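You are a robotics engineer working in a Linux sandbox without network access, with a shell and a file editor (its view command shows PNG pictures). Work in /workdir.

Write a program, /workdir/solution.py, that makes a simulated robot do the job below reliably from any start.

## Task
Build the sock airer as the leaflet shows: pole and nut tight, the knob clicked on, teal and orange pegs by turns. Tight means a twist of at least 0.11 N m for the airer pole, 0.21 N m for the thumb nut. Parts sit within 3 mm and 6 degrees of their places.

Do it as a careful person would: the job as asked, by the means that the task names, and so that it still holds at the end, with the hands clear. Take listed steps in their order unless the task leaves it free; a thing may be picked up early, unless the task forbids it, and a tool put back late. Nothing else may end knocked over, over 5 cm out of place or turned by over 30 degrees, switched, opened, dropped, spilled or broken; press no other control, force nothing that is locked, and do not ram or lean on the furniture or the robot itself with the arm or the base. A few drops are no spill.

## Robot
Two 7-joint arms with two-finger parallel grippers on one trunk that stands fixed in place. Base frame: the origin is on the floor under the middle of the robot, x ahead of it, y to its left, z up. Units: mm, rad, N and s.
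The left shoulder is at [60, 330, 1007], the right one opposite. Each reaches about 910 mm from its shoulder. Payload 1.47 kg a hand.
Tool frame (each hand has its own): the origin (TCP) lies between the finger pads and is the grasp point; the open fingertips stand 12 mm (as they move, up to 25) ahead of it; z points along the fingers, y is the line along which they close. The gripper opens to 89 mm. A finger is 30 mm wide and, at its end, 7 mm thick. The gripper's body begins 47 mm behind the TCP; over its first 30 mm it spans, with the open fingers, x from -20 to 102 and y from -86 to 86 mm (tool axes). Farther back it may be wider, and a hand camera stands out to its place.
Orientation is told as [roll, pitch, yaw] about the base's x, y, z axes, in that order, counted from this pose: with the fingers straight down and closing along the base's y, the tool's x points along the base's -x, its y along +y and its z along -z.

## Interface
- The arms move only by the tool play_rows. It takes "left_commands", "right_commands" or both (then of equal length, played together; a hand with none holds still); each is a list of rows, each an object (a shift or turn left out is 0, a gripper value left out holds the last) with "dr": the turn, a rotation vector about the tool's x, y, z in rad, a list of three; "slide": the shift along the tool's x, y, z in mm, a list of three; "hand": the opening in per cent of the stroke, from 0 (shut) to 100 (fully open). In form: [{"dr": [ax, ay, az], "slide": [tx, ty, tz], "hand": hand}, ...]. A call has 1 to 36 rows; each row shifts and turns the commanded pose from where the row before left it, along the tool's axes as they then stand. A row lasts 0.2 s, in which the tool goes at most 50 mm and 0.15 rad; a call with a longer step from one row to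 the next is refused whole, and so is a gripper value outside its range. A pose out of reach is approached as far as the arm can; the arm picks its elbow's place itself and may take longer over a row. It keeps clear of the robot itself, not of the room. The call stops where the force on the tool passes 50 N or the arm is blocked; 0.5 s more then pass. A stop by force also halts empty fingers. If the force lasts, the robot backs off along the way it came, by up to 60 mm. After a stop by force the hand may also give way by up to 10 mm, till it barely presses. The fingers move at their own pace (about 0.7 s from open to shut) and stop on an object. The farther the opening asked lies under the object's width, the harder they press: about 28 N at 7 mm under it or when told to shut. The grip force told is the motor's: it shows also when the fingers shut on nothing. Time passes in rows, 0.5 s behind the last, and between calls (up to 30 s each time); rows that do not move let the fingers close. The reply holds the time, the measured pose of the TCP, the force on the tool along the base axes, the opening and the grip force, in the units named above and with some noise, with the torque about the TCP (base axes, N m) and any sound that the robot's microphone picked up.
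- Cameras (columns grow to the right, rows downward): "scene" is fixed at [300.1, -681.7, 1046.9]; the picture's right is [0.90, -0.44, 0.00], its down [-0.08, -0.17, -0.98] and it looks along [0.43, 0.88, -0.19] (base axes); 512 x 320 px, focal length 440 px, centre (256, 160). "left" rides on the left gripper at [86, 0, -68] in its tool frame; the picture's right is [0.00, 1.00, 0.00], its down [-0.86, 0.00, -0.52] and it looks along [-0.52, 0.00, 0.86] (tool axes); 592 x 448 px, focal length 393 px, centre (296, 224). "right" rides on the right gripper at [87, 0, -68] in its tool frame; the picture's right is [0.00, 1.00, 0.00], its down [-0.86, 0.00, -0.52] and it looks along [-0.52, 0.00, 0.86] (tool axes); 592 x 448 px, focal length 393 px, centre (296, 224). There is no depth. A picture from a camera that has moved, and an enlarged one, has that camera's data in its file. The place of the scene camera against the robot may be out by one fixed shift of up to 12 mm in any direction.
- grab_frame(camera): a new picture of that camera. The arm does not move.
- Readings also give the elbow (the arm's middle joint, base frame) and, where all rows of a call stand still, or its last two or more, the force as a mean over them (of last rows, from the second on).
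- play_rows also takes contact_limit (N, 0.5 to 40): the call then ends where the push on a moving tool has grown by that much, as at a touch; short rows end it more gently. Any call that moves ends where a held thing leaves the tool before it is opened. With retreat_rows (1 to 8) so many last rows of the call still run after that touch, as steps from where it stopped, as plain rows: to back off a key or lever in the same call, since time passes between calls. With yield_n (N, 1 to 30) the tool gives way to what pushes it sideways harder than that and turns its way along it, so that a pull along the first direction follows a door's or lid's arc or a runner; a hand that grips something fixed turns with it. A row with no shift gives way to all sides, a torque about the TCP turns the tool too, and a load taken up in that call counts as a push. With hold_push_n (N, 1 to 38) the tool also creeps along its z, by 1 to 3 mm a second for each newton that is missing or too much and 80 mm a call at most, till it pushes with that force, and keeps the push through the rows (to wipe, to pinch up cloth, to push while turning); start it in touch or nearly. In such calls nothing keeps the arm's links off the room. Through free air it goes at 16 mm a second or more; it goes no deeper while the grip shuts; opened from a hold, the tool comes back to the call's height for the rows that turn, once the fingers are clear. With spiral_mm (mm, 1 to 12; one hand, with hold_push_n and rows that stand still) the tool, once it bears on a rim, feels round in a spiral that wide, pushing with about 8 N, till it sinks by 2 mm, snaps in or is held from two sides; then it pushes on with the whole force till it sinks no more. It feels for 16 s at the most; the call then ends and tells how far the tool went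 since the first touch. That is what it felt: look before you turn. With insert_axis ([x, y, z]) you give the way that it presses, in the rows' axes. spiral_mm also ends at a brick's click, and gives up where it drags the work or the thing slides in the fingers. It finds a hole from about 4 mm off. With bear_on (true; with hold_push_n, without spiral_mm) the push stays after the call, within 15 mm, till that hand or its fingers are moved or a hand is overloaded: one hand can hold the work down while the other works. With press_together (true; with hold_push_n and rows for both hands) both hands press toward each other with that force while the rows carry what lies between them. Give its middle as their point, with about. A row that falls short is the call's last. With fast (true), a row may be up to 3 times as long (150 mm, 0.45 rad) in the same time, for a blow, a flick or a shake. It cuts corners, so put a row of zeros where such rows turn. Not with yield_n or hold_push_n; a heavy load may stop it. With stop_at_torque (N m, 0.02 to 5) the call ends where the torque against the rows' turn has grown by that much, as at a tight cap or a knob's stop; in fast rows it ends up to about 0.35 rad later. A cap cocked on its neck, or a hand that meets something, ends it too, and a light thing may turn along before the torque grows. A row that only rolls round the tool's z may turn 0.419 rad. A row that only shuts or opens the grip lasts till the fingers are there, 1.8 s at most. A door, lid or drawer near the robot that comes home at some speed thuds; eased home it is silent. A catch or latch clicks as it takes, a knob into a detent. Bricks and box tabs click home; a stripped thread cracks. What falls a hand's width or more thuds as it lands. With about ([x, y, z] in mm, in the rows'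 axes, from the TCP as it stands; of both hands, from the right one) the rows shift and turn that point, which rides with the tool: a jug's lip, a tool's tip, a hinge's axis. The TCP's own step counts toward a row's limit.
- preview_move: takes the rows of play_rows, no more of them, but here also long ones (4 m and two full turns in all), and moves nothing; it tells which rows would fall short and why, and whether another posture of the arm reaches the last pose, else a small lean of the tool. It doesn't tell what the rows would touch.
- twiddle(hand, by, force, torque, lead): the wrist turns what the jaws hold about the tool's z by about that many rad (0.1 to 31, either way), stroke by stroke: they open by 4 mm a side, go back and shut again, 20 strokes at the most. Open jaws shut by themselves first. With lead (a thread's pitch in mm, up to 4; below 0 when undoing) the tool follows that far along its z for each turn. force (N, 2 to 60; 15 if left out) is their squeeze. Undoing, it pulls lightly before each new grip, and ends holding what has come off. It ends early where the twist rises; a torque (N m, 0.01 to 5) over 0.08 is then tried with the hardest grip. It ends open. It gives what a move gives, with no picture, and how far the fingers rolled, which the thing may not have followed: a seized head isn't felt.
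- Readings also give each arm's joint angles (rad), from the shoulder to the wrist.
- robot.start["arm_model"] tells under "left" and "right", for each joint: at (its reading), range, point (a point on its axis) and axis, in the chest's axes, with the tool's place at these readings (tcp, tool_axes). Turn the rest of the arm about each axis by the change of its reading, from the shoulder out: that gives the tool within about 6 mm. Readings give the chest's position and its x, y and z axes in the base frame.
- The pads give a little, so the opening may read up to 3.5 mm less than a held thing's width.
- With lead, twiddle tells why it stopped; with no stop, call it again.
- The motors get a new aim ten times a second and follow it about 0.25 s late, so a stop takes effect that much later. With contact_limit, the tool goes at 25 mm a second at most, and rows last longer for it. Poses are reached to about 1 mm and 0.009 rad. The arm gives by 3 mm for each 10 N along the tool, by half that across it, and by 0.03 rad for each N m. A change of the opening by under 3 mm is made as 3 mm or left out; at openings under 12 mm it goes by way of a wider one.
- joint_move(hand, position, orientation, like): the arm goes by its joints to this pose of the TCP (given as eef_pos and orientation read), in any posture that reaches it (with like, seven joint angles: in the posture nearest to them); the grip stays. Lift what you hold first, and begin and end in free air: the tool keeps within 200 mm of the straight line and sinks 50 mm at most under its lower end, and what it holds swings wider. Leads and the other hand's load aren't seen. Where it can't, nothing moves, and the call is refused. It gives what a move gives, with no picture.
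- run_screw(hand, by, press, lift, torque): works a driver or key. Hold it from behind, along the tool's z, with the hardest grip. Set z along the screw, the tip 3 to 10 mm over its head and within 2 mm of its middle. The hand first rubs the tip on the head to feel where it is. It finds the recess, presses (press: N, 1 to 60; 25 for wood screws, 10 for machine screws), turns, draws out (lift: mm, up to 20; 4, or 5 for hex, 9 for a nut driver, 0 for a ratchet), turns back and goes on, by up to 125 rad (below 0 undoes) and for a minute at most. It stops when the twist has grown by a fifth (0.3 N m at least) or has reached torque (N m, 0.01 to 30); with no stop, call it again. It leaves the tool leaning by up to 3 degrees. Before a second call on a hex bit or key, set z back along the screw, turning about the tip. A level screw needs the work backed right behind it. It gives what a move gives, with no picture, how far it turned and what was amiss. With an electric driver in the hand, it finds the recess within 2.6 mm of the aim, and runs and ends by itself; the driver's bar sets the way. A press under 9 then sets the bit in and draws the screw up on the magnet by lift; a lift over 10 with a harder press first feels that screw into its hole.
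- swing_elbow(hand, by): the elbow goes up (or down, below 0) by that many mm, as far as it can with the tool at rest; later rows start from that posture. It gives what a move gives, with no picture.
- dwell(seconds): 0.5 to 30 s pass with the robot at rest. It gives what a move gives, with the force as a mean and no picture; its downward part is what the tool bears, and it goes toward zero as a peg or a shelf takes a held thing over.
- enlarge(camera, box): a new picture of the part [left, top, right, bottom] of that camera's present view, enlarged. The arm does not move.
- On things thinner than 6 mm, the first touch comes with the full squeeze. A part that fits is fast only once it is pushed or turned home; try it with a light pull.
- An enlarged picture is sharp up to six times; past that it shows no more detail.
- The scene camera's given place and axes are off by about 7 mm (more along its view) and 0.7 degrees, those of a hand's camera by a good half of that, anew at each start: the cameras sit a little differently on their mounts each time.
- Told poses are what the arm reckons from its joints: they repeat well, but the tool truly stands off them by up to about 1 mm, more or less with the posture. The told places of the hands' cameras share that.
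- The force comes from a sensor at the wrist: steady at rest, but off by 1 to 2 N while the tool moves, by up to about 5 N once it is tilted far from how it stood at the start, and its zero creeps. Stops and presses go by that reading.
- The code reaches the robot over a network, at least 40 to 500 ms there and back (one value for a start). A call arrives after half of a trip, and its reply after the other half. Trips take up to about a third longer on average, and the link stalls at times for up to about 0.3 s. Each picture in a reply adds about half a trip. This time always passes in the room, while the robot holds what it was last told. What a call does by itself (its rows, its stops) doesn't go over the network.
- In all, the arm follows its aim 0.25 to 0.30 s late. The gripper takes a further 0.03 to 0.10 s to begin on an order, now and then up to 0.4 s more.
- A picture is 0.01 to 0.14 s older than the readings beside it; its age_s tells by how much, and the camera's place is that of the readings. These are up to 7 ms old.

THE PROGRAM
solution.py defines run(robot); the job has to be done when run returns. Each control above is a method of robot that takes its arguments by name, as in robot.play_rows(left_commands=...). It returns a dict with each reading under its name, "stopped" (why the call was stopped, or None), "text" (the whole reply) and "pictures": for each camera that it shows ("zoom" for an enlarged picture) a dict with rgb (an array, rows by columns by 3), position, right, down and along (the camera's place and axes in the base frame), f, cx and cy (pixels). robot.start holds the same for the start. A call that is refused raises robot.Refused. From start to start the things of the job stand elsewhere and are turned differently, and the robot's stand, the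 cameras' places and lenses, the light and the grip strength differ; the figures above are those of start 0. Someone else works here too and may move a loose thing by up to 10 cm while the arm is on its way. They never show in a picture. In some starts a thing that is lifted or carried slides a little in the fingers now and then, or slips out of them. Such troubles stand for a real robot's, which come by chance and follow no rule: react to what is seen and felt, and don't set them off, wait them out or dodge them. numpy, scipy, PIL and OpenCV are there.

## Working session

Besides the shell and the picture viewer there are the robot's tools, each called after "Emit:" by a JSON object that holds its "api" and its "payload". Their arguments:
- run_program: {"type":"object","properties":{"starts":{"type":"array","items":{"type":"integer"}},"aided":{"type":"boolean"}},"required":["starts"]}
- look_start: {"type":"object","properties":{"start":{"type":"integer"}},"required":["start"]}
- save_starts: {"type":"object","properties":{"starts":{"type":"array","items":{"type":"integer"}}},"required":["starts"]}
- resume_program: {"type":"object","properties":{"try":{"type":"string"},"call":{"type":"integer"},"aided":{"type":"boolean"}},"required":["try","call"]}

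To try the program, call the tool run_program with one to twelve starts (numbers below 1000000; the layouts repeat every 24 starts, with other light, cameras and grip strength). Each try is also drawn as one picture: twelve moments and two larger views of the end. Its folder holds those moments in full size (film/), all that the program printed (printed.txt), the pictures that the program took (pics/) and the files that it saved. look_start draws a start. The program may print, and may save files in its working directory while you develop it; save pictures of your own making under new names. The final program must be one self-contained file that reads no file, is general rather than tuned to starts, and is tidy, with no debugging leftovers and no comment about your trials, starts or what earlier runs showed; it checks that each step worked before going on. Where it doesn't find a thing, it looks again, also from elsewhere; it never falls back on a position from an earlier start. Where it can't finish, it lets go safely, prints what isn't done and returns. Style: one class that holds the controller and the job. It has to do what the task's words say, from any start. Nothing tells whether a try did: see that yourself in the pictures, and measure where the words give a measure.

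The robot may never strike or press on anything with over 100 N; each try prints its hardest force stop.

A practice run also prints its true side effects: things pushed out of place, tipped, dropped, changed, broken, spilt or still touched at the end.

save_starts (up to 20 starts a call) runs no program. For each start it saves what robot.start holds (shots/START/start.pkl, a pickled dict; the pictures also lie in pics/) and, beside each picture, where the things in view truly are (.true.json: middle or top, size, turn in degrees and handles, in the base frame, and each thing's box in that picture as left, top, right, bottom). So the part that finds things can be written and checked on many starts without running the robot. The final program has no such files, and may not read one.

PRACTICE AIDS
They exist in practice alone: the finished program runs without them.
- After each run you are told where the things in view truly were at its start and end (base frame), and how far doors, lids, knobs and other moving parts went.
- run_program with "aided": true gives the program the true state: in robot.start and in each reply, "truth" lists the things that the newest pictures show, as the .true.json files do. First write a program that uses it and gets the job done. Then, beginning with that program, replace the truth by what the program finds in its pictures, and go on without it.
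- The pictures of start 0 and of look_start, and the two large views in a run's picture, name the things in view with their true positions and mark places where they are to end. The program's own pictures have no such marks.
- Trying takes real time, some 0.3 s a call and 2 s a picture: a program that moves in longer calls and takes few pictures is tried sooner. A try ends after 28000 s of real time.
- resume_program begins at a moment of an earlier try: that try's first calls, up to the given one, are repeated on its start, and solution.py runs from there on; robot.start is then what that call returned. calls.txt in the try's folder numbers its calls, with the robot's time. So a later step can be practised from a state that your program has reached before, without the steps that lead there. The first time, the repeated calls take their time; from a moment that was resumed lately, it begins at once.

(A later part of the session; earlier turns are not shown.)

```bash
cd /workdir && cat dev/p4_take.py dev/p5_rescue.py
```

```text
    # ------------------------------------------------------------ taking and placing

    def strain(self, hand, positions, axes):
        """The cost of the arm's stretch and the wrist's roll at those positions; infinite where they are too much."""
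        spare = min(self.spare(hand, position, axes) for position in positions)
        roll = abs(wrap(heading_and_lean(axes)[0] - self.radial(hand, positions[0])))
        return np.inf if spare < 3 or roll > 2.95 else (max(45 - spare, 0) / 20) ** 2 + (roll / 0.8) ** 2

    def crowding(self, hand, positions, axes, width, clouds, load=None):
        """The cost of how near the hand comes to things at those positions."""
        gaps = self.gaps(hand, [(position, axes) for position in positions], width, clouds, load)
        return np.sum((np.maximum(14 - gaps, 0) / 4) ** 2) + 50 * np.sum(np.maximum(3 - gaps, 0))

    def awkwardness(self, hand, position, axes, width, clouds, rise):
        """The cost of bringing the hand straight down to a pose from rise above it."""
        strain = self.strain(hand, [position, position + rise * UP], axes)
        column = position + np.outer((0, 25, 55, 100), UP)
        if strain == np.inf or not clouds:
            return strain
        points = np.vstack(clouds)
        forearm = forearm_gaps(points[points[:, 2] > SEAT["bush"]], self.shoulder[hand], position, axes).min(initial=99)
        return strain + self.crowding(hand, column, axes, width, clouds) + (max(70 - forearm, 0) / 20) ** 2

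    def pick_pose(self, hand, thing, lean):
        """The least awkward pose in which to take a thing that is about upright, as (cost, position, axes)."""
        part, (offset, turn) = PARTS[thing.kind], grasp(thing.kind, lean)
        if thing.kind == "arm":
            pivot = level((offset[0], 0), part.bite + 5)
            rolls = [rot([roll, 0, 0]) for roll in np.arange(-0.25, 0.26, 0.05)]
            options = [(100 * np.sum(rotvec(roll) ** 2), thing.place + thing.axes @ (pivot + roll @ (offset - pivot)),
                        thing.axes @ roll @ turn) for roll in rolls]
        else:
            frames = rot(swing(UP, thing.axes[:, 2])) @ yawed(self.radial(hand, thing.place) + np.arange(-1.5, 1.51, 0.15))
            options = [(0.0, thing.place + frame @ offset, frame @ turn) for frame in frames]
        clouds = [cloud for cloud in self.clouds(thing) if cloud[:, 2].max() > cloud_of(thing)[:, 2].min() + part.bite]
        boxes = gripper_boxes(part.width + part.play)
        return min(((cost + self.awkwardness(hand, position, axes, part.width + part.play, clouds, 25)
                     + 50 * max(TABLE + 1 - lowest(position, axes, boxes), 0), position, axes)
                    for cost, position, axes in options), key=lambda option: option[0])

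    def put_pose(self, hand, kind, offset, turn, goal, yaws=None, rise=30.0):
        """The least awkward way to set down a part that the tool holds at offset and turn, as (cost, part's yaw)."""
        if yaws is None:
            yaws = self.radial(hand, goal) - heading_and_lean(turn)[0] + np.arange(-1.5, 1.51, 0.15)
        clouds = [cloud for cloud in self.clouds() if apart(cloud.mean(0), goal) > 3 or kind == "arm"]
        return min((self.awkwardness(hand, goal + yawed(yaw) @ offset, yawed(yaw) @ turn, PARTS[kind].width + 8, clouds, rise),
                    yaw) for yaw in yaws)

    def ways(self, kind, goal, rise=30.0):
        """The hands and leans with which a part can be set down at goal, as (cost, (hand, lean))."""
        if kind == "arm":
            return [(0.0, ("left", 0.0))]
        return [(1.5 * rank + 3 * sum(self.misses[kind, hand, other] for other in PARTS[kind].leans + (lean,))
                 + self.put_pose(hand, kind, *grasp(kind, lean), goal, None, rise)[0], (hand, lean))
                for rank, lean in enumerate(PARTS[kind].leans) for hand in HANDS]

    def plan(self, things, ways):
        """Chooses one of the upright things and one of the ways to take it by, as (cost, (hand, thing, lean))."""
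        return cheapest([(cost, (hand, thing, lean)) for cost, (hand, lean) in ways for thing in things if thing.axes[2, 2] > 0.9],
                        lambda option: self.pick_pose(*option)[0])

    def take(self, hand, thing, lean):
        """Looks at the thing from close by, grips it and lifts it clear."""
        part = PARTS[thing.kind]
        _, position, axes = self.pick_pose(hand, thing, lean)
        expected, laid_out = thing.place, thing.state == "loose"
        self.misses[thing.kind, hand, lean] += 1
        self.travel(hand, position + 75 * UP, axes, STROKE)
        if not self.sight(hand, thing) or apart(thing.place, expected) > 9:
            raise self.missed(thing, f"the {thing.kind} isn't where it was")
        _, position, axes = self.pick_pose(hand, thing, lean)
        self.grip(hand, part.width + part.play)
        clear = min(part.height - part.bite + 8, 25.0)
        self.settle(hand, position + clear * UP, axes, tolerance=0.8)
        self.close_on(hand, thing, position, part.width, part.play, UP)
        self.misses[thing.kind, hand, lean] -= 1
        if thing.kind == "arm":
            self.hold(hand, thing, *grasp("arm", 0.0))
        thing.ready, thing.home = True, thing.place if laid_out else None
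        self.shift(hand, {"foot": 12, "teal peg": 45, "orange peg": 45}.get(thing.kind, 28) * UP, 6.0)

    def close_on(self, hand, thing, position, width, play, back):
        """Feels the last way to the position, against the direction back, and grips the thing there."""
        self.shift(hand, (position - self.pose(hand)[0]) @ back * back, 3.0, contact_limit=5.0)
        if (self.pose(hand)[0] - position) @ back > 2.5:
            self.shift(hand, 40 * back)
            raise self.missed(thing, f"the fingers met something at the {thing.kind}")
        self.grip(hand, 0.0)
        if not width - 4 < self.width(hand) < width + 2:
            self.grip(hand, width + play)
            self.shift(hand, 40 * back)
            raise self.missed(thing, f"the fingers missed the {thing.kind}")
        position, axes = self.pose(hand)
        self.hold(hand, thing, thing.axes.T @ (position - thing.place), thing.axes.T @ axes)

    def hold(self, hand, thing, offset, turn):
        """Notes that the hand has the thing, with the tool at offset and turn in the thing's axes."""
        thing.state, thing.hand, thing.width, self.held = "held", hand, self.width(hand), thing
        thing.offset, thing.turn = -turn.T @ offset, turn.T

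    def grasp_now(self):
        """The tool's position and axes in the held thing's axes."""
        return -self.held.turn.T @ self.held.offset, self.held.turn.T

    def fetch(self, kind, goal, rise=30.0):
        """Gets a part of that kind into a hand, held such that it can be fitted at goal. Returns it and the hand."""
        if self.held is not None and self.held.kind != kind:
            self.put_back()
        ways = self.ways(kind, goal, rise)
        for _ in range(9):
            if self.held is None:
                self.pick_up(self.loose(kind), ways, goal)
            elif self.held.ready:
                return self.held, self.held.hand
            elif not self.hand_over(ways):
                self.lay_down()
        raise RuntimeError(f"the {kind} can't be got the right way up")

    def pick_up(self, things, ways, goal):
        """Takes one of the things; strays go first, as they may lie on others, and arms go from the airer outward."""
        for stray in (thing for thing in things if thing.state == "stray"):
            cost, plan = self.plan([stray], ways)
            if cost < 45:
                return self.take(*plan)
            if self.snatch(stray, ways):
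                return None
        things = sorted((thing for thing in things if thing.state == "loose"), key=lambda thing: apart(thing.place, goal))
        plan = self.plan(things[:1] if things and things[0].kind == "arm" else things, ways)[1]
        if plan is not None:
            return self.take(*plan)
        if not (things and self.snatch(things[0], ways)):
            raise RuntimeError("no hand can get at the part")
        return None

    def let_go(self, hand, opening, state="loose", rise=45.0):
        if self.held is not None:
            self.held.state, self.held = state, None
        self.grip(hand, opening)
        self.shift(hand, rise * UP, 8.0)

    def carrying_pose(self, place, yaw):
        """The tool's pose that has the held thing upright at that place and yaw."""
        axes = yawed(yaw) @ self.held.turn.T
        return place - axes @ self.held.offset, axes

    def lower(self, height, pace=1.5, limit=6.0):
        """Lowers the held thing straight down to the height, or until it touches. Tells how far above it is."""
        self.shift(self.held.hand, (height - 2.0 - self.held.place[2]) * UP, pace, contact_limit=limit)
        return self.held.place[2] - height

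    def insert(self, goal, yaw, entry, slack=1.5):
        """Lines the held thing up over goal and lowers it from the height entry, feeling round where it catches."""
        thing, hand = self.held, self.held.hand
        self.glide(hand, *self.carrying_pose(level(goal, max(entry + 4, thing.place[2])), yaw))
        self.settle(hand, *self.carrying_pose(level(goal, entry + 3), yaw), thing.offset)
        nudges = [toward(k * 0.8 * np.pi) for k in range(5)]
        while self.lower(goal[2]) > slack:
            if not nudges:
                raise RuntimeError(f"the {thing.kind} doesn't go home")
            self.shift(hand, 2 * UP)
            self.shift(hand, level(goal + nudges.pop(0) - thing.place, 0))

    def hover(self, goal, entry, back, yaws=None):
        """Brings the held thing over and a little behind goal, where the camera sees both, and measures its grip."""
        thing, hand = self.held, self.held.hand
        cost, yaw = self.put_pose(hand, thing.kind, *self.grasp_now(), goal, yaws, entry - goal[2] + 5)
        position, axes = self.carrying_pose(level(goal, entry + (20 if thing.kind == "arm" else 10)), yaw)
        for further in (0, 20, 40) if cost < np.inf else ():
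            self.travel(hand, position - (back + further) * toward(heading_and_lean(axes)[0]) + further * UP, axes)
            self.call("dwell", seconds=0.6)
            if self.sight_held():
                return yaw
        thing.ready = False
        raise RuntimeError(f"the {thing.kind} doesn't lie well in the fingers")

    def sight_airer(self, hand, kind, thing=None):
        """Measures the fitted part that the next one goes on or into, and moves the whole airer along with it."""
        thing = thing or self.find(kind, "fitted")[0]
        before = thing.place
        focus, radius = {"foot": (28 * UP, 20.0), "pole": (176 * UP, 18.0), "hub": (HUB_HEIGHT * UP, 36.0),
                         "disc": (10 * UP, 32.0), "nut": (14 * UP, 22.0),
                         "arm": (np.array([ARM_LENGTH - 8, 0, ARM_HEIGHT]), 30.0)}[kind]
        if not self.sight(hand, thing, 6.0, focus, radius):
            raise RuntimeError(f"the airer's {kind} isn't where it was")
        if kind != "arm":
            for other in self.things:
                if other.state == "fitted" and other is not thing:
                    other.place = other.place + thing.place - before
        return thing

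    def site(self, kind):
        return level(self.find("foot", "fitted")[0].place, SEAT[kind])

    def set_down(self, place, state="loose"):
        thing, hand = self.held, self.held.hand
        yaw = self.put_pose(hand, thing.kind, *self.grasp_now(), place)[1]
        self.travel(hand, *self.carrying_pose(place + (12 if place[2] == TABLE else 40) * UP, yaw))
        self.lower(place[2] - 2)
        self.let_go(hand, PARTS[thing.kind].width + PARTS[thing.kind].play, state)
        thing.place, thing.axes = level(thing.place, place[2]), yawed(yaw)

    def put_back(self):
        """Puts the held thing back where it stood on the table or tray, or else on a clear spot."""
        if self.held is not None:
            if self.held.ready and self.held.home is not None:
                self.set_down(self.held.home)
            else:
                self.lay_down()

    # ------------------------------------------------------------ parts that fell

    def search(self, kind, views, leads):
        """Looks for a kind's missing parts in any pose: at the leads, then where the views show their colour, nearby first."""
        seeds = [grid_around((700, 100, z), (240, 620), 5) for z in range(745, 800, 7)]
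        for foot in self.find("foot", "fitted"):
            seeds += [grid_around(level(foot.place, z), 130, 5) for z in range(802, 950, 7)]
            if kind in self.last_seen and kind not in PEGS + ("arm",) and apart(self.last_seen[kind], foot.place) < 15:
                leads = [(self.site(kind) + middle_of(kind) + THREAD.get(kind, 0.0) * UP, UPRIGHT)] + leads
        seeds = np.vstack(seeds)
        for radius in (130, 130, 130, 250, 250, np.inf, np.inf, np.inf):
            near = seeds[np.linalg.norm((seeds - self.last_seen.get(kind, seeds))[:, :2], axis=1) < radius]
            if self.missing(kind) and len(near):
                score, *lead = (1.0, *leads.pop(0)) if leads else seek(views, kind, near, self.bodies())[0]
                if score > 0.1:
                    self.locate(kind, *lead)
                    leads = [other for other in leads if apart(other[0], lead[0]) > 25]
                    seeds = seeds[np.linalg.norm(seeds - lead[0], axis=1) > 30]

    def look_round(self, target, radius):
        """Close pictures of a place, from the four sides that show it best."""
        options, bodies, clouds = [], [body for _, body in self.bodies()], self.clouds()
        for hand in HANDS:
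            radial, camera = self.radial(hand, target), self.camera[hand].position
            for rank, (tilt, side) in enumerate([(0, 0)] + [(0.6, side) for side in (0, 1.5, -1.5, 0.75, -0.75, 2.3, -2.3, 3.1)]):
                way = attitude(radial + side, tilt)[:, 2]
                axes = rot(swing(-UP, way)) @ attitude(radial, LOOK_DOWN)
                position = target - 240 * way - axes @ camera
                while self.gaps(hand, [(position, axes)], STROKE, clouds).min(initial=99) < 25:
                    position = position - 15 * way
                hidden = np.any([screened(position + axes @ camera, target + spots(12, 6), *body) for body in bodies], axis=0)
                cost = 8 * hidden.mean() + 0.3 * rank + apart(target, self.shoulder[hand]) / 100
                options.append((cost + max(10 - self.spare(hand, position, axes), 0) / 10, hand, way, position, axes))
        chosen = []
        for option in sorted(options, key=lambda option: option[0]):
            if len(chosen) < 4 and all(option[2] @ other[2] < 0.9 for other in chosen):
                chosen.append(option)
        views = []
        for _, hand, _, position, axes in sorted(chosen, key=lambda option: option[1]):
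            self.travel(hand, position, axes, STROKE)
            self.call("dwell", seconds=0.6)
            views.append(self.look(hand, target, radius))
        return views

    def locate(self, kind, lead, axes):
        """Notes how a part of that kind lies, if there is one with its middle near the lead; axes is a first guess."""
        part, known = PARTS[kind], self.bodies()
        views = self.look_round(lead, 35 + np.linalg.norm(part.shell - middle_of(kind), axis=1).max().clip(25, 90))
        seeds = np.vstack([grid_around(lead + z * UP, 30, 3) for z in range(-15, 16, 3)])
        found = fit_tumbled(views, kind, [pose[1:] for pose in seek(views, kind, seeds, known)[:6]] + [(lead, axes)], known)
        middle = found.place + found.axes @ middle_of(kind)
        if found.support < 0.62 or found.count < 200 or any(box_gaps(middle[None], *s.body)[0] == 0 for s in self.supports):
            return
        thing = new_thing(kind, found.place, found.axes, "stray")
        if kind in TWO_FACED and thing.axes[2, 2] < 0:
            thing.place, thing.axes = thing.place + part.height * thing.axes[:, 2], thing.axes @ FINGERS_DOWN
        if thing.axes[2, 2] > 0.997:
            thing.axes = yawed(bearing(thing.axes[:, 0]))
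        elif kind not in ("arm", "hub"):
            thing.axes = thing.axes @ yawed(bearing(thing.axes[2]))
        above = cloud_of(thing)[:, 2].min() - TABLE
        thing.place = thing.place - (above if above < 1.5 else 0) * UP
        if self.find("foot", "fitted") and apart(thing.place, self.site(kind)) < 4 and abs(thing.place[2] - SEAT[kind]) < 10:
            thing.state = "fitted"
        self.things.append(thing)

    def taking_over(self, kind, giver, offset, turn, width, ways):
        """How the other hand best takes a part from a tool at offset and turn, as (cost, its own offset and turn)."""
        boxes = gripper_boxes(PARTS[kind].width + 20)
        points = box_cloud(gripper_boxes(width + 10), 14) @ turn.T + offset
        options = [(cost + 4 * (1 + turn[:, 2] @ spin @ axes[:, 2]), (spin @ position, spin @ axes))
                   for cost, (hand, lean) in ways if hand != giver and PARTS[kind].height + 80 * (kind == "arm") > 70
                   for position, axes in [grasp(kind, lean)] for spin in yawed(np.arange(1 if kind == "arm" else 8) * np.pi / 4)]

        def nearness(option):
            gap = min(box_gaps(points, option[0] - back * option[1][:, 2], option[1], boxes).min() for back in (0, 40))
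            return np.inf if gap < 5 else (max(14 - gap, 0) / 3) ** 2

        return cheapest([option for option in options if option[0] < 40], nearness)

    def snatch(self, thing, ways):
        """Picks a thing up as it lies, by a grip from which it can be handed over or turned. Tells whether there is one."""
        kind, own = thing.kind, cloud_of(thing)
        floor = max(TABLE, own[:, 2].min())
        clouds = [cloud[cloud[:, 2] > floor + 1.5] for cloud in self.clouds(thing) if cloud[:, 2].max() > floor + 1.5]
        receivers, fitting = {hand for cost, (hand, _) in ways if cost < 30}, grasp(kind, 0.0)[0]
        fitting[2] -= tip_ahead(PARTS[kind].width)
        options = []
        for cost, point, position, axes, width, held in pinches(thing, floor):
            laying = min(rest[0] for rest in rests(kind, *held, width))
            for hand in HANDS:
                passing = OTHER[hand] in receivers and np.linalg.norm(point - fitting) > 30
                grip = kind, hand, *np.round(np.r_[position / 25, axes[:, 0]])
                now, later = (0.0, laying) if passing else (laying, 0.0)
                now += self.strain(hand, [position, position - 100 * axes[:, 2]], axes) / 2 + 15 * self.misses[grip]
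                options.append((cost + now, (hand, position, axes, width, held, later, grip)))

        def trouble(option):
            hand, position, axes, width, held, laying, _ = option
            if min(box_gaps(own, position, axes, gripper_boxes(width + 10)).min(),
                   box_gaps(PARTS[kind].shell, *held, gripper_boxes(width + 2)).min()) < 0.3:
                return np.inf
            way = position - np.outer((0, 12, 30, 60, 100), axes[:, 2])
            load = SimpleNamespace(kind=kind, offset=-held[1].T @ held[0], turn=held[1].T)
            cost = self.crowding(hand, way, axes, width + 10, clouds)
            if cost < 100:
                cost += self.crowding(hand, way[-1] + np.outer((15, 60, 110, 160), UP), axes, width + 10, clouds, load)
            return cost + (min(laying, self.taking_over(kind, hand, *held, width, ways)[0]) if laying and cost < 100 else 0)

        cost, best = cheapest([option for option in options if option[0] < 60], trouble)
        if cost > 130:
            return False
        hand, position, axes, width, held, _, grip = best
        back = -axes[:, 2]
        self.misses[grip] += 1
        self.travel(hand, position + 100 * back, axes, width + 10)
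        self.settle(hand, position + 20 * back, axes, tolerance=0.8)
        self.close_on(hand, thing, position, width, 10.0, back)
        self.hold(hand, thing, *held)
        thing.ready = False
        self.shift(hand, 12 * UP, 4.0)
        self.shift(hand, 95 * back)
        return True

    def lay_down(self):
        """Lays the held thing on a clear spot that both hands reach, as nearly upright as it can, and sees how it lies."""
        thing, hand, (offset, turn) = self.held, self.held.hand, self.grasp_now()
        _, rest, height = min(rests(thing.kind, offset, turn, thing.width), key=lambda rest: rest[0])
        clouds, middle = self.clouds(), middle_of(thing.kind)
        others = np.vstack(clouds)[::3, :2]
        reach = np.outer((-1, 0, 1), [55, 0, 0] if thing.kind == "arm" else [0, 0, 70]) + middle
        options = []
        for site in grid_around((610, -80, 0), (60, 220), 20):
            for axes in yawed(np.arange(12) * np.pi / 6) @ rest:
                place = level(site - axes @ middle, height)
                room = np.linalg.norm(others[:, None] - (reach @ axes.T + place)[:, :2], axis=2).min(0)
                cost = np.sum((np.maximum(100 - room, 0) / 25) ** 2) + (max(590 - site[0], 0) / 20) ** 2 + sum(
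                    (max(apart(site, self.shoulder[side]) - most, 0) / 40) ** 2 for side, most in zip(HANDS, (680, 580)))
                if thing.kind != "arm":
                    cost += 4 * (1 + axes[0, 2])
                elif axes[2, 2] > 0.9:
                    cost += self.strain("left", [place], axes @ grasp("arm", 0.0)[1])
                options.append((cost + self.strain(hand, [place + axes @ offset], axes @ turn) / 2, (place, axes)))
        _, best = cheapest(options, lambda option: self.crowding(
            hand, option[0] + option[1] @ offset + np.outer((0, 40, 100), UP), option[1] @ turn, thing.width + 14, clouds, thing))
        if best is None:
            raise RuntimeError(f"there is no room to lay the {thing.kind} down")
        place, axes = best
        self.travel(hand, place + axes @ offset + 15 * UP, axes @ turn)
        self.lower(height + 1.5, limit=4.0)
        self.let_go(hand, thing.width + 14, rise=0.0)
        self.forget(thing, 2)
        self.shift(hand, -50 * self.pose(hand)[1][:, 2] + 25 * UP, 8.0)
        self.locate(thing.kind, place + axes @ middle, axes)

    def hand_over(self, ways):
        """Passes the held thing to the other hand, which takes it as it has to be fitted. Tells whether that can be."""
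        thing, giver, taker = self.held, self.held.hand, OTHER[self.held.hand]
        taking = self.taking_over(thing.kind, giver, *self.grasp_now(), thing.width, ways)[1]
        if taking is None or self.misses[thing.kind, "hand over"] % 2:
            self.misses[thing.kind, "hand over"] = 0
            return False
        part, grasps, clouds = PARTS[thing.kind], {giver: self.grasp_now(), taker: taking}, self.clouds()
        chance, options = np.random.default_rng(0), []
        for axes in Rotation.from_quat(chance.normal(size=(3000, 4))).as_matrix():
            place = chance.uniform((570, -100, 940), (630, 20, 1100)) - axes @ middle_of(thing.kind)
            cost = (place[2] - 940) / 100
            for hand, (offset, turn) in grasps.items():
                handy = unit([0.5, -0.6 * np.sign(self.shoulder[hand][1]), -0.6])
                cost += (np.arccos(handy @ axes @ turn[:, 2]) / 0.4) ** 2
            if cost < 25:
                options.append((cost + sum(self.strain(hand, [place + axes @ offset], axes @ turn) / 2
                                           for hand, (offset, turn) in grasps.items()), (place, axes)))
        _, meeting = cheapest(options, lambda option: sum(
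            self.crowding(hand, [option[0] + option[1] @ offset - 30 * UP], option[1] @ turn, 40.0, clouds)
            for hand, (offset, turn) in grasps.items()))
        if meeting is None:
            return False
        place, axes = meeting
        self.misses[thing.kind, "hand over"] += 1
        self.travel(giver, place + axes @ grasps[giver][0], axes @ grasps[giver][1])

        def taker_pose(back):
            tool = thing.axes @ taking[1]
            return thing.place + thing.axes @ taking[0] - back * tool[:, 2], tool

        self.cross(taker, *taker_pose(80), STROKE)
        self.call("dwell", seconds=0.6)
        position, tool, boxes = self.hand_body(giver)
        views = [self.look(hand, thing.place + thing.axes @ part.shell.mean(0), 70.0) for hand in HANDS]
        found = fit(views, thing.kind, thing.place, thing.axes, [5, 0, 5, 0, 0.15, 0], [4, 1.5, 4, 0.02, 0.1, 0.02], tool,
                    position + (tip_ahead(thing.width) - 5) * tool[:, 2], [(position, tool, boxes)], tumbled=True)
        if found.support > 0.5 and (len(found.seen) == 2 or np.linalg.norm(found.place - thing.place) < 8):
            self.hold(giver, thing, found.axes.T @ (position - found.place), found.axes.T @ tool)
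        self.grip(taker, part.width + 20)
        self.settle(taker, *taker_pose(30))
        position, tool = taker_pose(0)
        arrived = self.shift(taker, position - self.pose(taker)[0], 3.0, contact_limit=5.0)
        if arrived:
            self.grip(taker, 0.0)
        if not (arrived and part.width - 4 < self.width(taker) < part.width + 3):
            self.grip(taker, part.width + 20)
            self.shift(taker, -80 * tool[:, 2])
            self.park(taker)
            return False
        width = thing.width
        self.hold(taker, thing, *taking)
        thing.ready, thing.home, self.misses[thing.kind, "hand over"] = True, None, 0
        self.grip(giver, width + 14)
        self.shift(giver, -90 * self.pose(giver)[1][:, 2], 10.0)
        self.park(giver)
        return True
```

```bash
cd /workdir && cat dev/p6_steps.py dev/p9_dev.py
```

```text
    # ------------------------------------------------------------ the leaflet's steps

    def get_ready(self):
        for hand in HANDS:
            self.unwind(hand)
        self.survey()
        for hand in reversed(HANDS):
            if not self.mount[hand].any():
                self.calibrate(hand)
        self.survey()
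        self.supports = supports_under(self.things)

    def choose_site(self):
        """A place for the foot that both hands reach well, with room for the airer's arms."""
        foot = self.loose("foot")[0]
        small = [thing for thing in self.things if thing.kind in ("hub", "nut", "knob")]
        fixed = np.vstack([cloud_of(t) for t in self.things if t is not foot and all(t is not s for s in small)]
                          + [support.cloud for support in self.supports])

        def cost(site):
            room = np.min(np.linalg.norm((fixed - site)[:, :2], axis=1))
            left, right = (apart(site, self.shoulder[hand]) for hand in HANDS)
            return (max(140 - room, 0) / 25) ** 2 + 100 * (room < 88) + 3 * len(self.in_the_way(site)) + (
                max(left - 570, 0) / 25) ** 2 + (max(right - 760, 0) / 30) ** 2 + (
                max(590 - site[0], 0) / 10) ** 2 + apart(site, foot.place) / 200

        return min(grid_around((620, 190, TABLE), (50, 110), 10), key=cost)

    def in_the_way(self, site):
        room = {"hub": 130, "nut": 185, "knob": 185}
        return [t for t in self.things if t.state != "fitted" and apart(t.place, site) < room.get(t.kind, 0)]

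    def place_foot(self):
        """Moves the foot to the site, having first moved aside the small parts that lie there."""
        self.put_back()
        site = self.choose_site()
        for thing in self.in_the_way(site):
            others = np.vstack(self.clouds(thing))[:, :2]
            aside = min((place for place in grid_around((610, 0, TABLE), (80, 140), 10) if apart(place, site) > 200),
                        key=lambda place: apart(place, thing.place) + 8 * max(
                            75 - np.linalg.norm(others - place[:2], axis=1).min(), 0))
            self.pick_up([thing], self.ways(thing.kind, aside), aside)
            if thing.ready:
                self.set_down(aside)
            else:
                self.lay_down()
        self.fetch("foot", site)
        self.set_down(site, "fitted")

    def fit_pole(self):
        if not self.find("pole", "fitted"):
            stud = TABLE + PARTS["foot"].height
            pole, hand = self.fetch("pole", self.site("pole"))
            yaw = self.hover(self.site("pole"), stud, 105.0)
            self.sight_airer(hand, "foot")
            self.insert(self.site("pole") + THREAD["pole"] * UP, yaw, stud, 3.5)
            self.let_go(hand, 36.0, "fitted", 75.0)
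            pole.place, pole.axes = self.site("pole") + THREAD["pole"] * UP, UPRIGHT
        self.screw("pole", POLE_TIP - 14, [0.06] * 4)
        self.tighten_pole()

    def screw(self, kind, height, torques):
        """Grips a part that sits on its thread from above, and turns it until it holds one of the torques."""
        hand, thing = "left", self.find(kind, "fitted")[0]
        axes = attitude(self.radial(hand, thing.place))
        self.travel(hand, level(thing.place, POLE_TIP + 50) - 30 * axes[:, 0], axes, PARTS[kind].width + 30)
        self.call("dwell", seconds=0.6)
        self.settle(hand, level(self.sight_airer(hand, kind).place, POLE_TIP + 36), axes)
        if not self.shift(hand, (height - self.pose(hand)[0][2]) * UP, 4.0, contact_limit=5.0):
            raise RuntimeError(f"the fingers met something at the {kind}")
        for torque in torques:
            reply = self.call("twiddle", hand=hand, by=25.0, force=60.0, torque=torque, lead=PITCH)
            self.aim[hand] = self.pose(hand)[1]
            if "rose to the torque" in reply["text"]:
                break
        else:
            raise RuntimeError(f"the {kind} doesn't come tight")
        self.let_go(hand, PARTS[kind].width + 20, rise=50.0)
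        thing.place = self.site(kind)

    def tighten_pole(self):
        """Swings the hand round the pole's thick part, where the pads hold more twist, and tries that it stands firm."""
        hand, position = "left", level(self.site("pole"), 845.0)
        axes = attitude(self.radial(hand, position), 1.15)

        def turn(angle, pace, **options):
            self.grip(hand, 0.0)
            here = self.pose(hand)[0]
            turns = yawed(-np.arange(pace, angle, pace))
            went = self.follow(hand, [(here, turned @ self.aim[hand]) for turned in turns], **options)
            self.grip(hand, 36.0)
            return went

        self.travel(hand, position - 65 * axes[:, 2], axes, 45.0)
        for _ in range(3):
            self.settle(hand, position, axes)
            turn(0.46, 0.03)
            self.settle(hand, position, axes)
            firm = not turn(0.15, 0.01, stop_at_torque=0.15)
            if firm:
                break
        self.shift(hand, -65 * self.pose(hand)[1][:, 2])
        if not firm:
            raise RuntimeError("the pole doesn't come tight")

    def thread_on(self, kind, target="pole", slack=2.5):
        """Slips a part with a bore over the pole, lining it up by the fitted part that is named as target."""
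        if self.find(kind, "fitted"):
            return
        goal = self.site(kind) + THREAD.get(kind, 0.0) * UP
        thing, hand = self.fetch(kind, goal, POLE_TIP - goal[2] + 8)
        yaws = self.radial("left", goal) + np.pi / 6 + np.arange(6) * np.pi / 3 if kind == "hub" else None
        yaw = self.hover(goal, POLE_TIP, PARTS[kind].radius + (32 if target == "disc" else 20), yaws)
        goal = level(self.sight_airer(hand, target).place, goal[2])
        self.insert(goal, yaw, POLE_TIP, slack)
        self.let_go(hand, thing.width + 10, "fitted", POLE_TIP - goal[2] + 20)
        thing.place, thing.axes = goal, yawed(yaw)

    def fit_arm(self):
        """Puts an arm into the free socket that keeps the loose hub best balanced."""
        thing, hand = self.fetch("arm", self.site("arm"))
        hub, top = self.find("hub", "fitted")[0], SEAT["hub"] + HUB_HEIGHT
        before = bearing(hub.axes[:, 0])
        taken = [bearing(arm.axes[:, 0]) for arm in self.find("arm", "fitted")]
        sockets = [yaw for yaw in before + np.arange(6) * np.pi / 3 if all(abs(wrap(yaw - other)) > 0.5 for other in taken)]
        imbalance = sum(map(toward, taken), 0.1 * unit(thing.place - hub.place))
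        yaw = min(sockets, key=lambda yaw: toward(yaw) @ imbalance)
        self.hover(self.site("arm") + SOCKET_RADIUS * toward(yaw), top, 27.0, [yaw])
        turned = wrap(bearing(self.sight_airer(hand, "hub").axes[:, 0]) - before)
        for arm in self.find("arm", "fitted"):
            arm.axes = yawed(turned) @ arm.axes
            arm.place = self.site("arm") + SOCKET_RADIUS * arm.axes[:, 0]
        goal = self.site("arm") + SOCKET_RADIUS * toward(yaw + turned)
        self.insert(goal, yaw + turned, top, 3.0)
        self.let_go(hand, 20.0, "fitted", 50.0)
        thing.place, thing.axes = goal, yawed(yaw + turned)

    def fit_arms(self):
        while len(self.find("arm", "fitted")) < 6:
            self.fit_arm()
            if len(self.find("arm", "fitted")) == 6:
                self.inspect()

    def fit_nut(self):
        self.thread_on("nut", "disc", 3.5)
        height = SEAT["nut"] + THREAD["nut"] + 3 + tip_ahead(PARTS["nut"].width)
        self.screw("nut", height, [0.29] * 5 + [0.26])
        self.inspect()

    def fit_knob(self):
        """Sets the knob on the pole's tip and presses it with shut fingers until it is heard to click.

        The arm gives sideways as it pushes, which would tilt the knob, so each step also steers back over it.
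        """
        self.clicked &= bool(self.find("knob", "fitted"))
        self.thread_on("knob", "nut", 5.0)
        hand, top = "left", self.site("knob") + (PARTS["knob"].height + tip_ahead(0.0)) * UP
        axes = attitude(self.radial(hand, top))
        self.travel(hand, top + 20 * UP, axes, 0.0)
        self.settle(hand, top + 10 * UP, axes)
        unloaded = self.push(hand)
        touched = not self.shift(hand, -16 * UP, 1.5, contact_limit=4.0)
        for _ in range(18):
            if not touched or self.clicked or self.push(hand) - unloaded > 38:
                break
            self.shift(hand, level(top - self.pose(hand)[0], -1.5), still=4)
        self.shift(hand, 50 * UP)
        if not (touched and self.clicked):
            raise RuntimeError("the knob doesn't click on")

    def fit_peg(self):
        """Puts a peg into the next free eye round the airer, of the other colour than the one before it."""
        arms = sorted(self.find("arm", "fitted"), key=lambda arm: bearing(arm.axes[:, 0]))
        fitted = [next((kind for kind in PEGS for peg in self.find(kind, "fitted") if apart(peg.place, eye_of(arm)) < 30), None)
                  for arm in arms]
        index = min((k for k in range(6) if fitted[k] is None), key=lambda k: fitted[k - 1] is None)
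        arm, kind = arms[index], PEGS[fitted[index - 1] == PEGS[0]]
        top = SEAT[kind] + PEG_SHANK
        thing, hand = self.fetch(kind, level(eye_of(arm), SEAT[kind]), PEG_SHANK + 10)
        yaw = self.hover(level(eye_of(arm), SEAT[kind]), top, 45.0)
        goal = level(eye_of(self.sight_airer(hand, "arm", arm)), SEAT[kind])
        self.insert(goal, yaw, top, 3.0)
        self.let_go(hand, thing.width + 10, "fitted", 40.0)
        thing.place, thing.axes = goal, UPRIGHT

    def fit_pegs(self):
        while any(self.wanted(kind) for kind in PEGS) or self.held is not None:
            self.fit_peg()
            if not any(self.wanted(kind) for kind in PEGS):
                self.inspect()

    # ------------------------------------------------------------ checking and recovering

    def inspect(self):
        """Looks down on the airer to see where it stands, how it is turned and which arms and pegs it has."""
        hand = "right" if self.held is not None and self.held.hand == "left" else "left"
        for height, roll in ((1190, 0.0), (1190, 0.4), (1230, -0.4)):
            axes = attitude(self.radial(hand, self.site("foot")) + roll, LOOK_DOWN)
            view = self.view_from(hand, level(self.site("foot"), height), axes)
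            hits = spot(view, "foot", self.site("foot"), 160, least=0.35)
            moved = hits[0][1] - self.site("foot") if hits else None
            if hits and np.linalg.norm(moved) > 3.5:
                for thing in self.things:
                    thing.place = thing.place + moved * (thing.state == "fitted")
            if hits and np.linalg.norm(moved) < 30:
                break
        else:
            raise RuntimeError("the airer can't be made out")
        if self.find("hub", "fitted"):
            self.things = [t for t in self.things if t.state != "fitted" or t.kind not in PEGS + ("arm",)]
            for yaw in arm_yaws(view, self.site("arm"), -1.0 if self.find("disc", "fitted") else 0.4):
                arm = new_thing("arm", self.site("arm") + SOCKET_RADIUS * toward(yaw), yawed(yaw), "fitted")
                self.find("hub", "fitted")[0].axes = arm.axes
                peg = peg_in(view, arm) if self.find("knob", "fitted") else None
                self.things += [arm, new_thing(peg, level(eye_of(arm), SEAT[peg]), UPRIGHT, "fitted")] if peg else [arm]

    def draw_clear(self):
        """Lifts both hands straight out of whatever they are at, and parks them. A part caught on its thread stays there."""
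        for hand in sorted(HANDS, key=lambda hand: self.pose(hand)[0][2]):
            self.aim[hand], self.retreating = self.pose(hand)[1], True
            if self.pose(hand)[0][2] < 1040:
                if self.held is None or self.held.hand != hand:
                    self.grip(hand, self.width(hand) + 10)
                elif self.held.kind in THREAD and not self.shift(hand, 15 * UP, 3.0, contact_limit=7.0):
                    self.let_go(hand, self.held.width + 14, "fitted")
                self.shift(hand, (1050 - self.pose(hand)[0][2]) * UP, 10.0)
            self.retreating = False
            self.park(hand)

    def recover(self):
        self.draw_clear()
        if self.find("foot", "fitted"):
            self.inspect()
        if self.held is None:
            self.survey()

    def attempt(self, name, step):
        """Tries a step until it works, for as long as the tries get further. Tells whether it was done."""
        failures, progress = 0, None
        while failures < 6:
            try:
                if progress is not None:
                    self.recover()
                step()
                return True
            except (RuntimeError, self.robot.Refused) as setback:
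                print(f"Setback while trying to {name}: {setback}.")
                self.setbacks += 1
                fitted = sum(thing.state == "fitted" for thing in self.things)
                failures = 1 if progress is None or fitted > progress else failures + 1
                progress = max(fitted, progress or 0)
        return False

    def clear_hands(self):
        self.draw_clear()
        self.put_back()
        self.draw_clear()

    def steps(self):
        return [("find the parts", self.get_ready), ("place the foot", self.place_foot), ("screw on the pole", self.fit_pole),
                ("fit the bush", lambda: self.thread_on("bush")), ("fit the hub", lambda: self.thread_on("hub")),
                ("fit the arms", self.fit_arms), ("fit the disc", lambda: self.thread_on("disc")),
                ("screw on the nut", self.fit_nut), ("click on the knob", self.fit_knob), ("fit the pegs", self.fit_pegs)]

    def build(self):
        steps = self.steps()
        while steps and self.attempt(*steps[0]):
            steps.pop(0)
        self.attempt("clear the hands", self.clear_hands)
        print("Not done: " + ", ".join(name for name, _ in steps) + "." if steps else "The sock airer is built.")


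def run(robot):
    AirerBuilder(robot).build()


# ======== DEV ONLY
import sys, pickle, glob, time, traceback, os
from PIL import Image
np.set_printoptions(precision=2, suppress=True, linewidth=170)
exec(open('/workdir/dev/opts.py').read())
LOG = open('log.txt', 'w')
_print = print
def log(*a): _print(*a, file=LOG, flush=True)
def print(*a): _print(*a); log('PRINT', *a)
_fit, _fit_mount = fit, fit_mount
DEV = None
QUIET = [False]
def shot(f, views, kind, tag):
    ims = []
    for view in views:
        im = np.clip(255*(np.clip(view.image,0,255)/255)**.8, 0, 255).astype(np.uint8).copy()
        for s in getattr(f, 'seen', []):
            for p, c in zip(project(view, s.outline[:, :3]@f.axes.T+f.place), s.edges.clear) if s.view is view else ():
                if np.abs(p).max() < 5000: cv2.circle(im, (int(p[0]*16-8), int(p[1]*16-8)), 20, (0,255,0) if c else (255,0,255), -1, cv2.LINE_AA, 4)
        cv2.putText(im, f'#{DEV.n} {kind} {f.support:.2f}', (5, 20), 0, .7, (255, 255, 0), 2)
        ims.append(cv2.resize(im, (592, 448) if len(views) == 1 else (370, 280), interpolation=cv2.INTER_AREA))
    Image.fromarray(np.hstack(ims)).save(f'{tag}_{DEV.n:04d}_{kind.split()[-1]}.jpg', quality=85)
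def fit(views, kind, place, axes, *a, **k):
    f = _fit(views, kind, place, axes, *a, **k)
    if not QUIET[0]:
        log(f'   FIT #{DEV.n} {kind} sup={f.support:.2f} at {f.place} d={f.place-place} turn={rotvec(f.axes@axes.T)*1000} z={f.axes[:2,2]*1000}')
        shot(f, views, kind, 'fit')
    return f
_fit_tumbled = fit_tumbled
def fit_tumbled(views, kind, poses, known):
    QUIET[0] = True; f = _fit_tumbled(views, kind, poses, known); QUIET[0] = False
    log(f'   LOC #{DEV.n} {kind} sup={f.support:.2f}/{f.count} at {f.place.round(1)} tilt={np.degrees(np.arccos(f.axes[2,2])):.0f} low={(PARTS[kind].shell@f.axes[2]).min()+f.place[2]:.1f}')
    shot(f, views, kind, 'loc')
    keep = lambda v: SimpleNamespace(**{**v.__dict__, 'image': v.image.round().astype(np.uint8), 'maps': {}})
    pickle.dump(([keep(v) for v in views], kind, poses, known), open(f'loc_{DEV.n:04d}.pkl', 'wb'))
    return f
def fit_mount(*a):
    r = _fit_mount(*a); log('   MOUNT', r[0][:3], r[0][3:]*1000, r[1]); return r
class Dev(AirerBuilder):
    def call(self, control, **k):
        self.n += 1; t0 = time.time()
        try:
            return super().call(control, **k)
        finally:
            o = self.readings
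            h = k.get('hand') or ('left' if 'left_commands' in k else 'right' if 'right_commands' in k else None)
            if h:
                rows = k.get(h+'_commands', [])
                extra = [l for l in o['text'].split('\n') if not l.startswith(('time_s', 'left_', 'right_', 'chest', 'left joints', 'right joints', 'truth'))]
                opt = {a: b for a, b in k.items() if a in ('contact_limit', 'hold_push_n', 'spiral_mm', 'by', 'torque')}
                log(f"#{self.n} t={o['time_s']} r{time.time()-t0:.1f} {control[:5]}{len(rows)} {h[0]} p={o[h+'_eef_pos']} F={o[h+'_contact_force']} T={o[h+'_torque']} w={o[h+'_grip_width']}/{o[h+'_gripper_force']:.0f} q=[{' '.join('%.1f'%v for v in o[h+'_joint angles'])}]",
                    f"held={self.held.place}" if self.held is not None else '', opt or '', ' '.join(extra)[:260])
    drop_in = None
    def follow(self, hand, poses, still=0, opening=None, **options):
        if self.held is None or self.drop_in is None: return super().follow(hand, poses, still, opening, **options)
        if len(poses) <= self.drop_in:
            self.drop_in -= len(poses); return super().follow(hand, poses, still, opening, **options)
        k, self.drop_in = self.drop_in, None
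        position, aim, rows = self.pose(hand)[0], self.aim[hand], []
        for p, a in poses[:k+3]:
            rows.append({"slide": (aim.T @ (p - position)).tolist(), "dr": rotvec(aim.T @ a).tolist()}); position, aim = p, a
        rows[k]['hand'] = min(100., 100*(self.width(hand)+9)/STROKE); self.aim[hand] = aim
        log('DROP', self.held.kind, 'at', poses[k][0])
        for i in range(0, len(rows), 36): self.call('play_rows', **{hand+'_commands': rows[i:i+36]})
        self.call('dwell', seconds=.5); self.grip(hand, 0.)
        log('DROP but still held'); return self.follow(hand, poses[k+3:] or poses[-1:], still, opening, **options)
    def take_stock(self, hits, known):
        r = super().take_stock(hits, known)
        log('   STOCK', [(k, p.round()) for k, p, _ in r], [(t.kind[:4], *t.place[:2].round().astype(int).tolist()) for t in self.things if t.state == 'loose'], 'missing', [k for k in PARTS if self.missing(k)])
        return r
    def take(self, hand, thing, lean):
        log('   TAKE', hand, thing.kind, thing.state, thing.place, lean); first = thing.state == 'loose' and not hasattr(thing, 'hand')
        self.drop_in = None
        super().take(hand, thing, lean)
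        if first and thing.kind != 'foot':
            self.taken[thing.kind] += 1
            self.drop_in = self.drops.pop((thing.kind, self.taken[thing.kind]), None)
    def snatch(self, thing, ways):
        log('   SNATCH', thing.kind, thing.place); t = time.process_time(); r = super().snatch(thing, ways); log('   SNATCH ->', r); return r
    def lay_down(self):
        log('   LAY', self.held.kind); super().lay_down()
    def hand_over(self, ways):
        log('   OVER?', self.held.kind); r = super().hand_over(ways); log('   OVER ->', r); return r
    def search(self, kind, views, leads):
        if self.missing(kind): log('   SEARCH', kind, [l[0].round() for l in leads])
        super().search(kind, views, leads)
    def attempt(self, name, step):
        def guarded():
            try: step()
            except (RuntimeError, self.robot.Refused): raise
            except Exception as e:
                log(traceback.format_exc()); raise RuntimeError('BUG ' + repr(e))
        return super().attempt(name, guarded)
    def checkpoint(self, i):
        self.call('dwell', seconds=.5)
        state = {k: v for k, v in self.__dict__.items() if k not in ('robot', 'readings', 'call')}
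        pickle.dump((i, state), open(f"ck_{self.readings['time_s']:.1f}_{self.readings['left_eef_pos'][0]:.1f}_{self.readings['right_eef_pos'][1]:.1f}.pkl", 'wb'))
        log(f'CHECK step {i} call {self.n}')
    def fit_arm(self):
        super().fit_arm(); self.checkpoint(self.step)
    def fit_peg(self):
        super().fit_peg(); self.checkpoint(self.step)
    def inspect(self):
        super().inspect(); log('   INSPECT', self.site('foot'), [(t.kind, round(np.degrees(bearing(t.place-self.site('foot'))))) for t in self.things if t.state == 'fitted' and t.kind in PEGS+('arm',)])
    def recover(self):
        log('RECOVER', traceback.format_exc()[-300:] if sys.exc_info()[0] else ''); super().recover()
def run(robot):
    global DEV
    s = robot.start; first = 0
    if s['time_s'] > 0:
        def off(f):
            t, x, y = map(float, os.path.basename(f)[3:-4].split('_'))
            return abs(t-s['time_s'])*.2+abs(x-s['left_eef_pos'][0])+abs(y-s['right_eef_pos'][1])-1e-4*int(f.split('/')[-2][:3])
        f = min(glob.glob('/workdir/runs/*/ck_*.pkl'), key=off); print(f, off(f))
        DEV = Dev.__new__(Dev); first, state = pickle.load(open(f, 'rb'))
        DEV.gain = dict.fromkeys(HANDS, 1.0); DEV.setbacks = 0; DEV.__dict__.update(state); DEV.robot = robot; DEV.readings = dict(s)
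        for t in DEV.things:
            if t.state == 'fitted' and abs(t.place[2]-SEAT[t.kind]) < 1.5: t.place = level(t.place, SEAT[t.kind])
    else:
        DEV = Dev(robot); DEV.n = 0; DEV.taken = Counter()
        rng = np.random.default_rng(int(s['pictures']['scene']['rgb'].sum()))
        DEV.drops = {(k, int(rng.integers(PARTS[k].count))+1): int(rng.integers(0, 40)) for k, p in DROPS.items() if rng.random() < p}
        log('DROPS', DEV.drops)
    t0 = time.time()
    try:
        for i, (name, step) in enumerate(DEV.steps()):
            if i < first: continue
            if i >= STOP: break
            log('STEP', name); DEV.step = i
            if not RETRY: step()
            elif not DEV.attempt(name, step):
                print('FAILED', name); break
            DEV.checkpoint(i+1)
        if STOP > 20: DEV.attempt('clear', DEV.clear_hands)
        if AFTER: exec(AFTER, {**globals(), "d": DEV})
    except Exception:
        log(traceback.format_exc()); print(traceback.format_exc()[-700:])
    print('real', round(time.time()-t0), 'cpu', round(time.process_time()))
```

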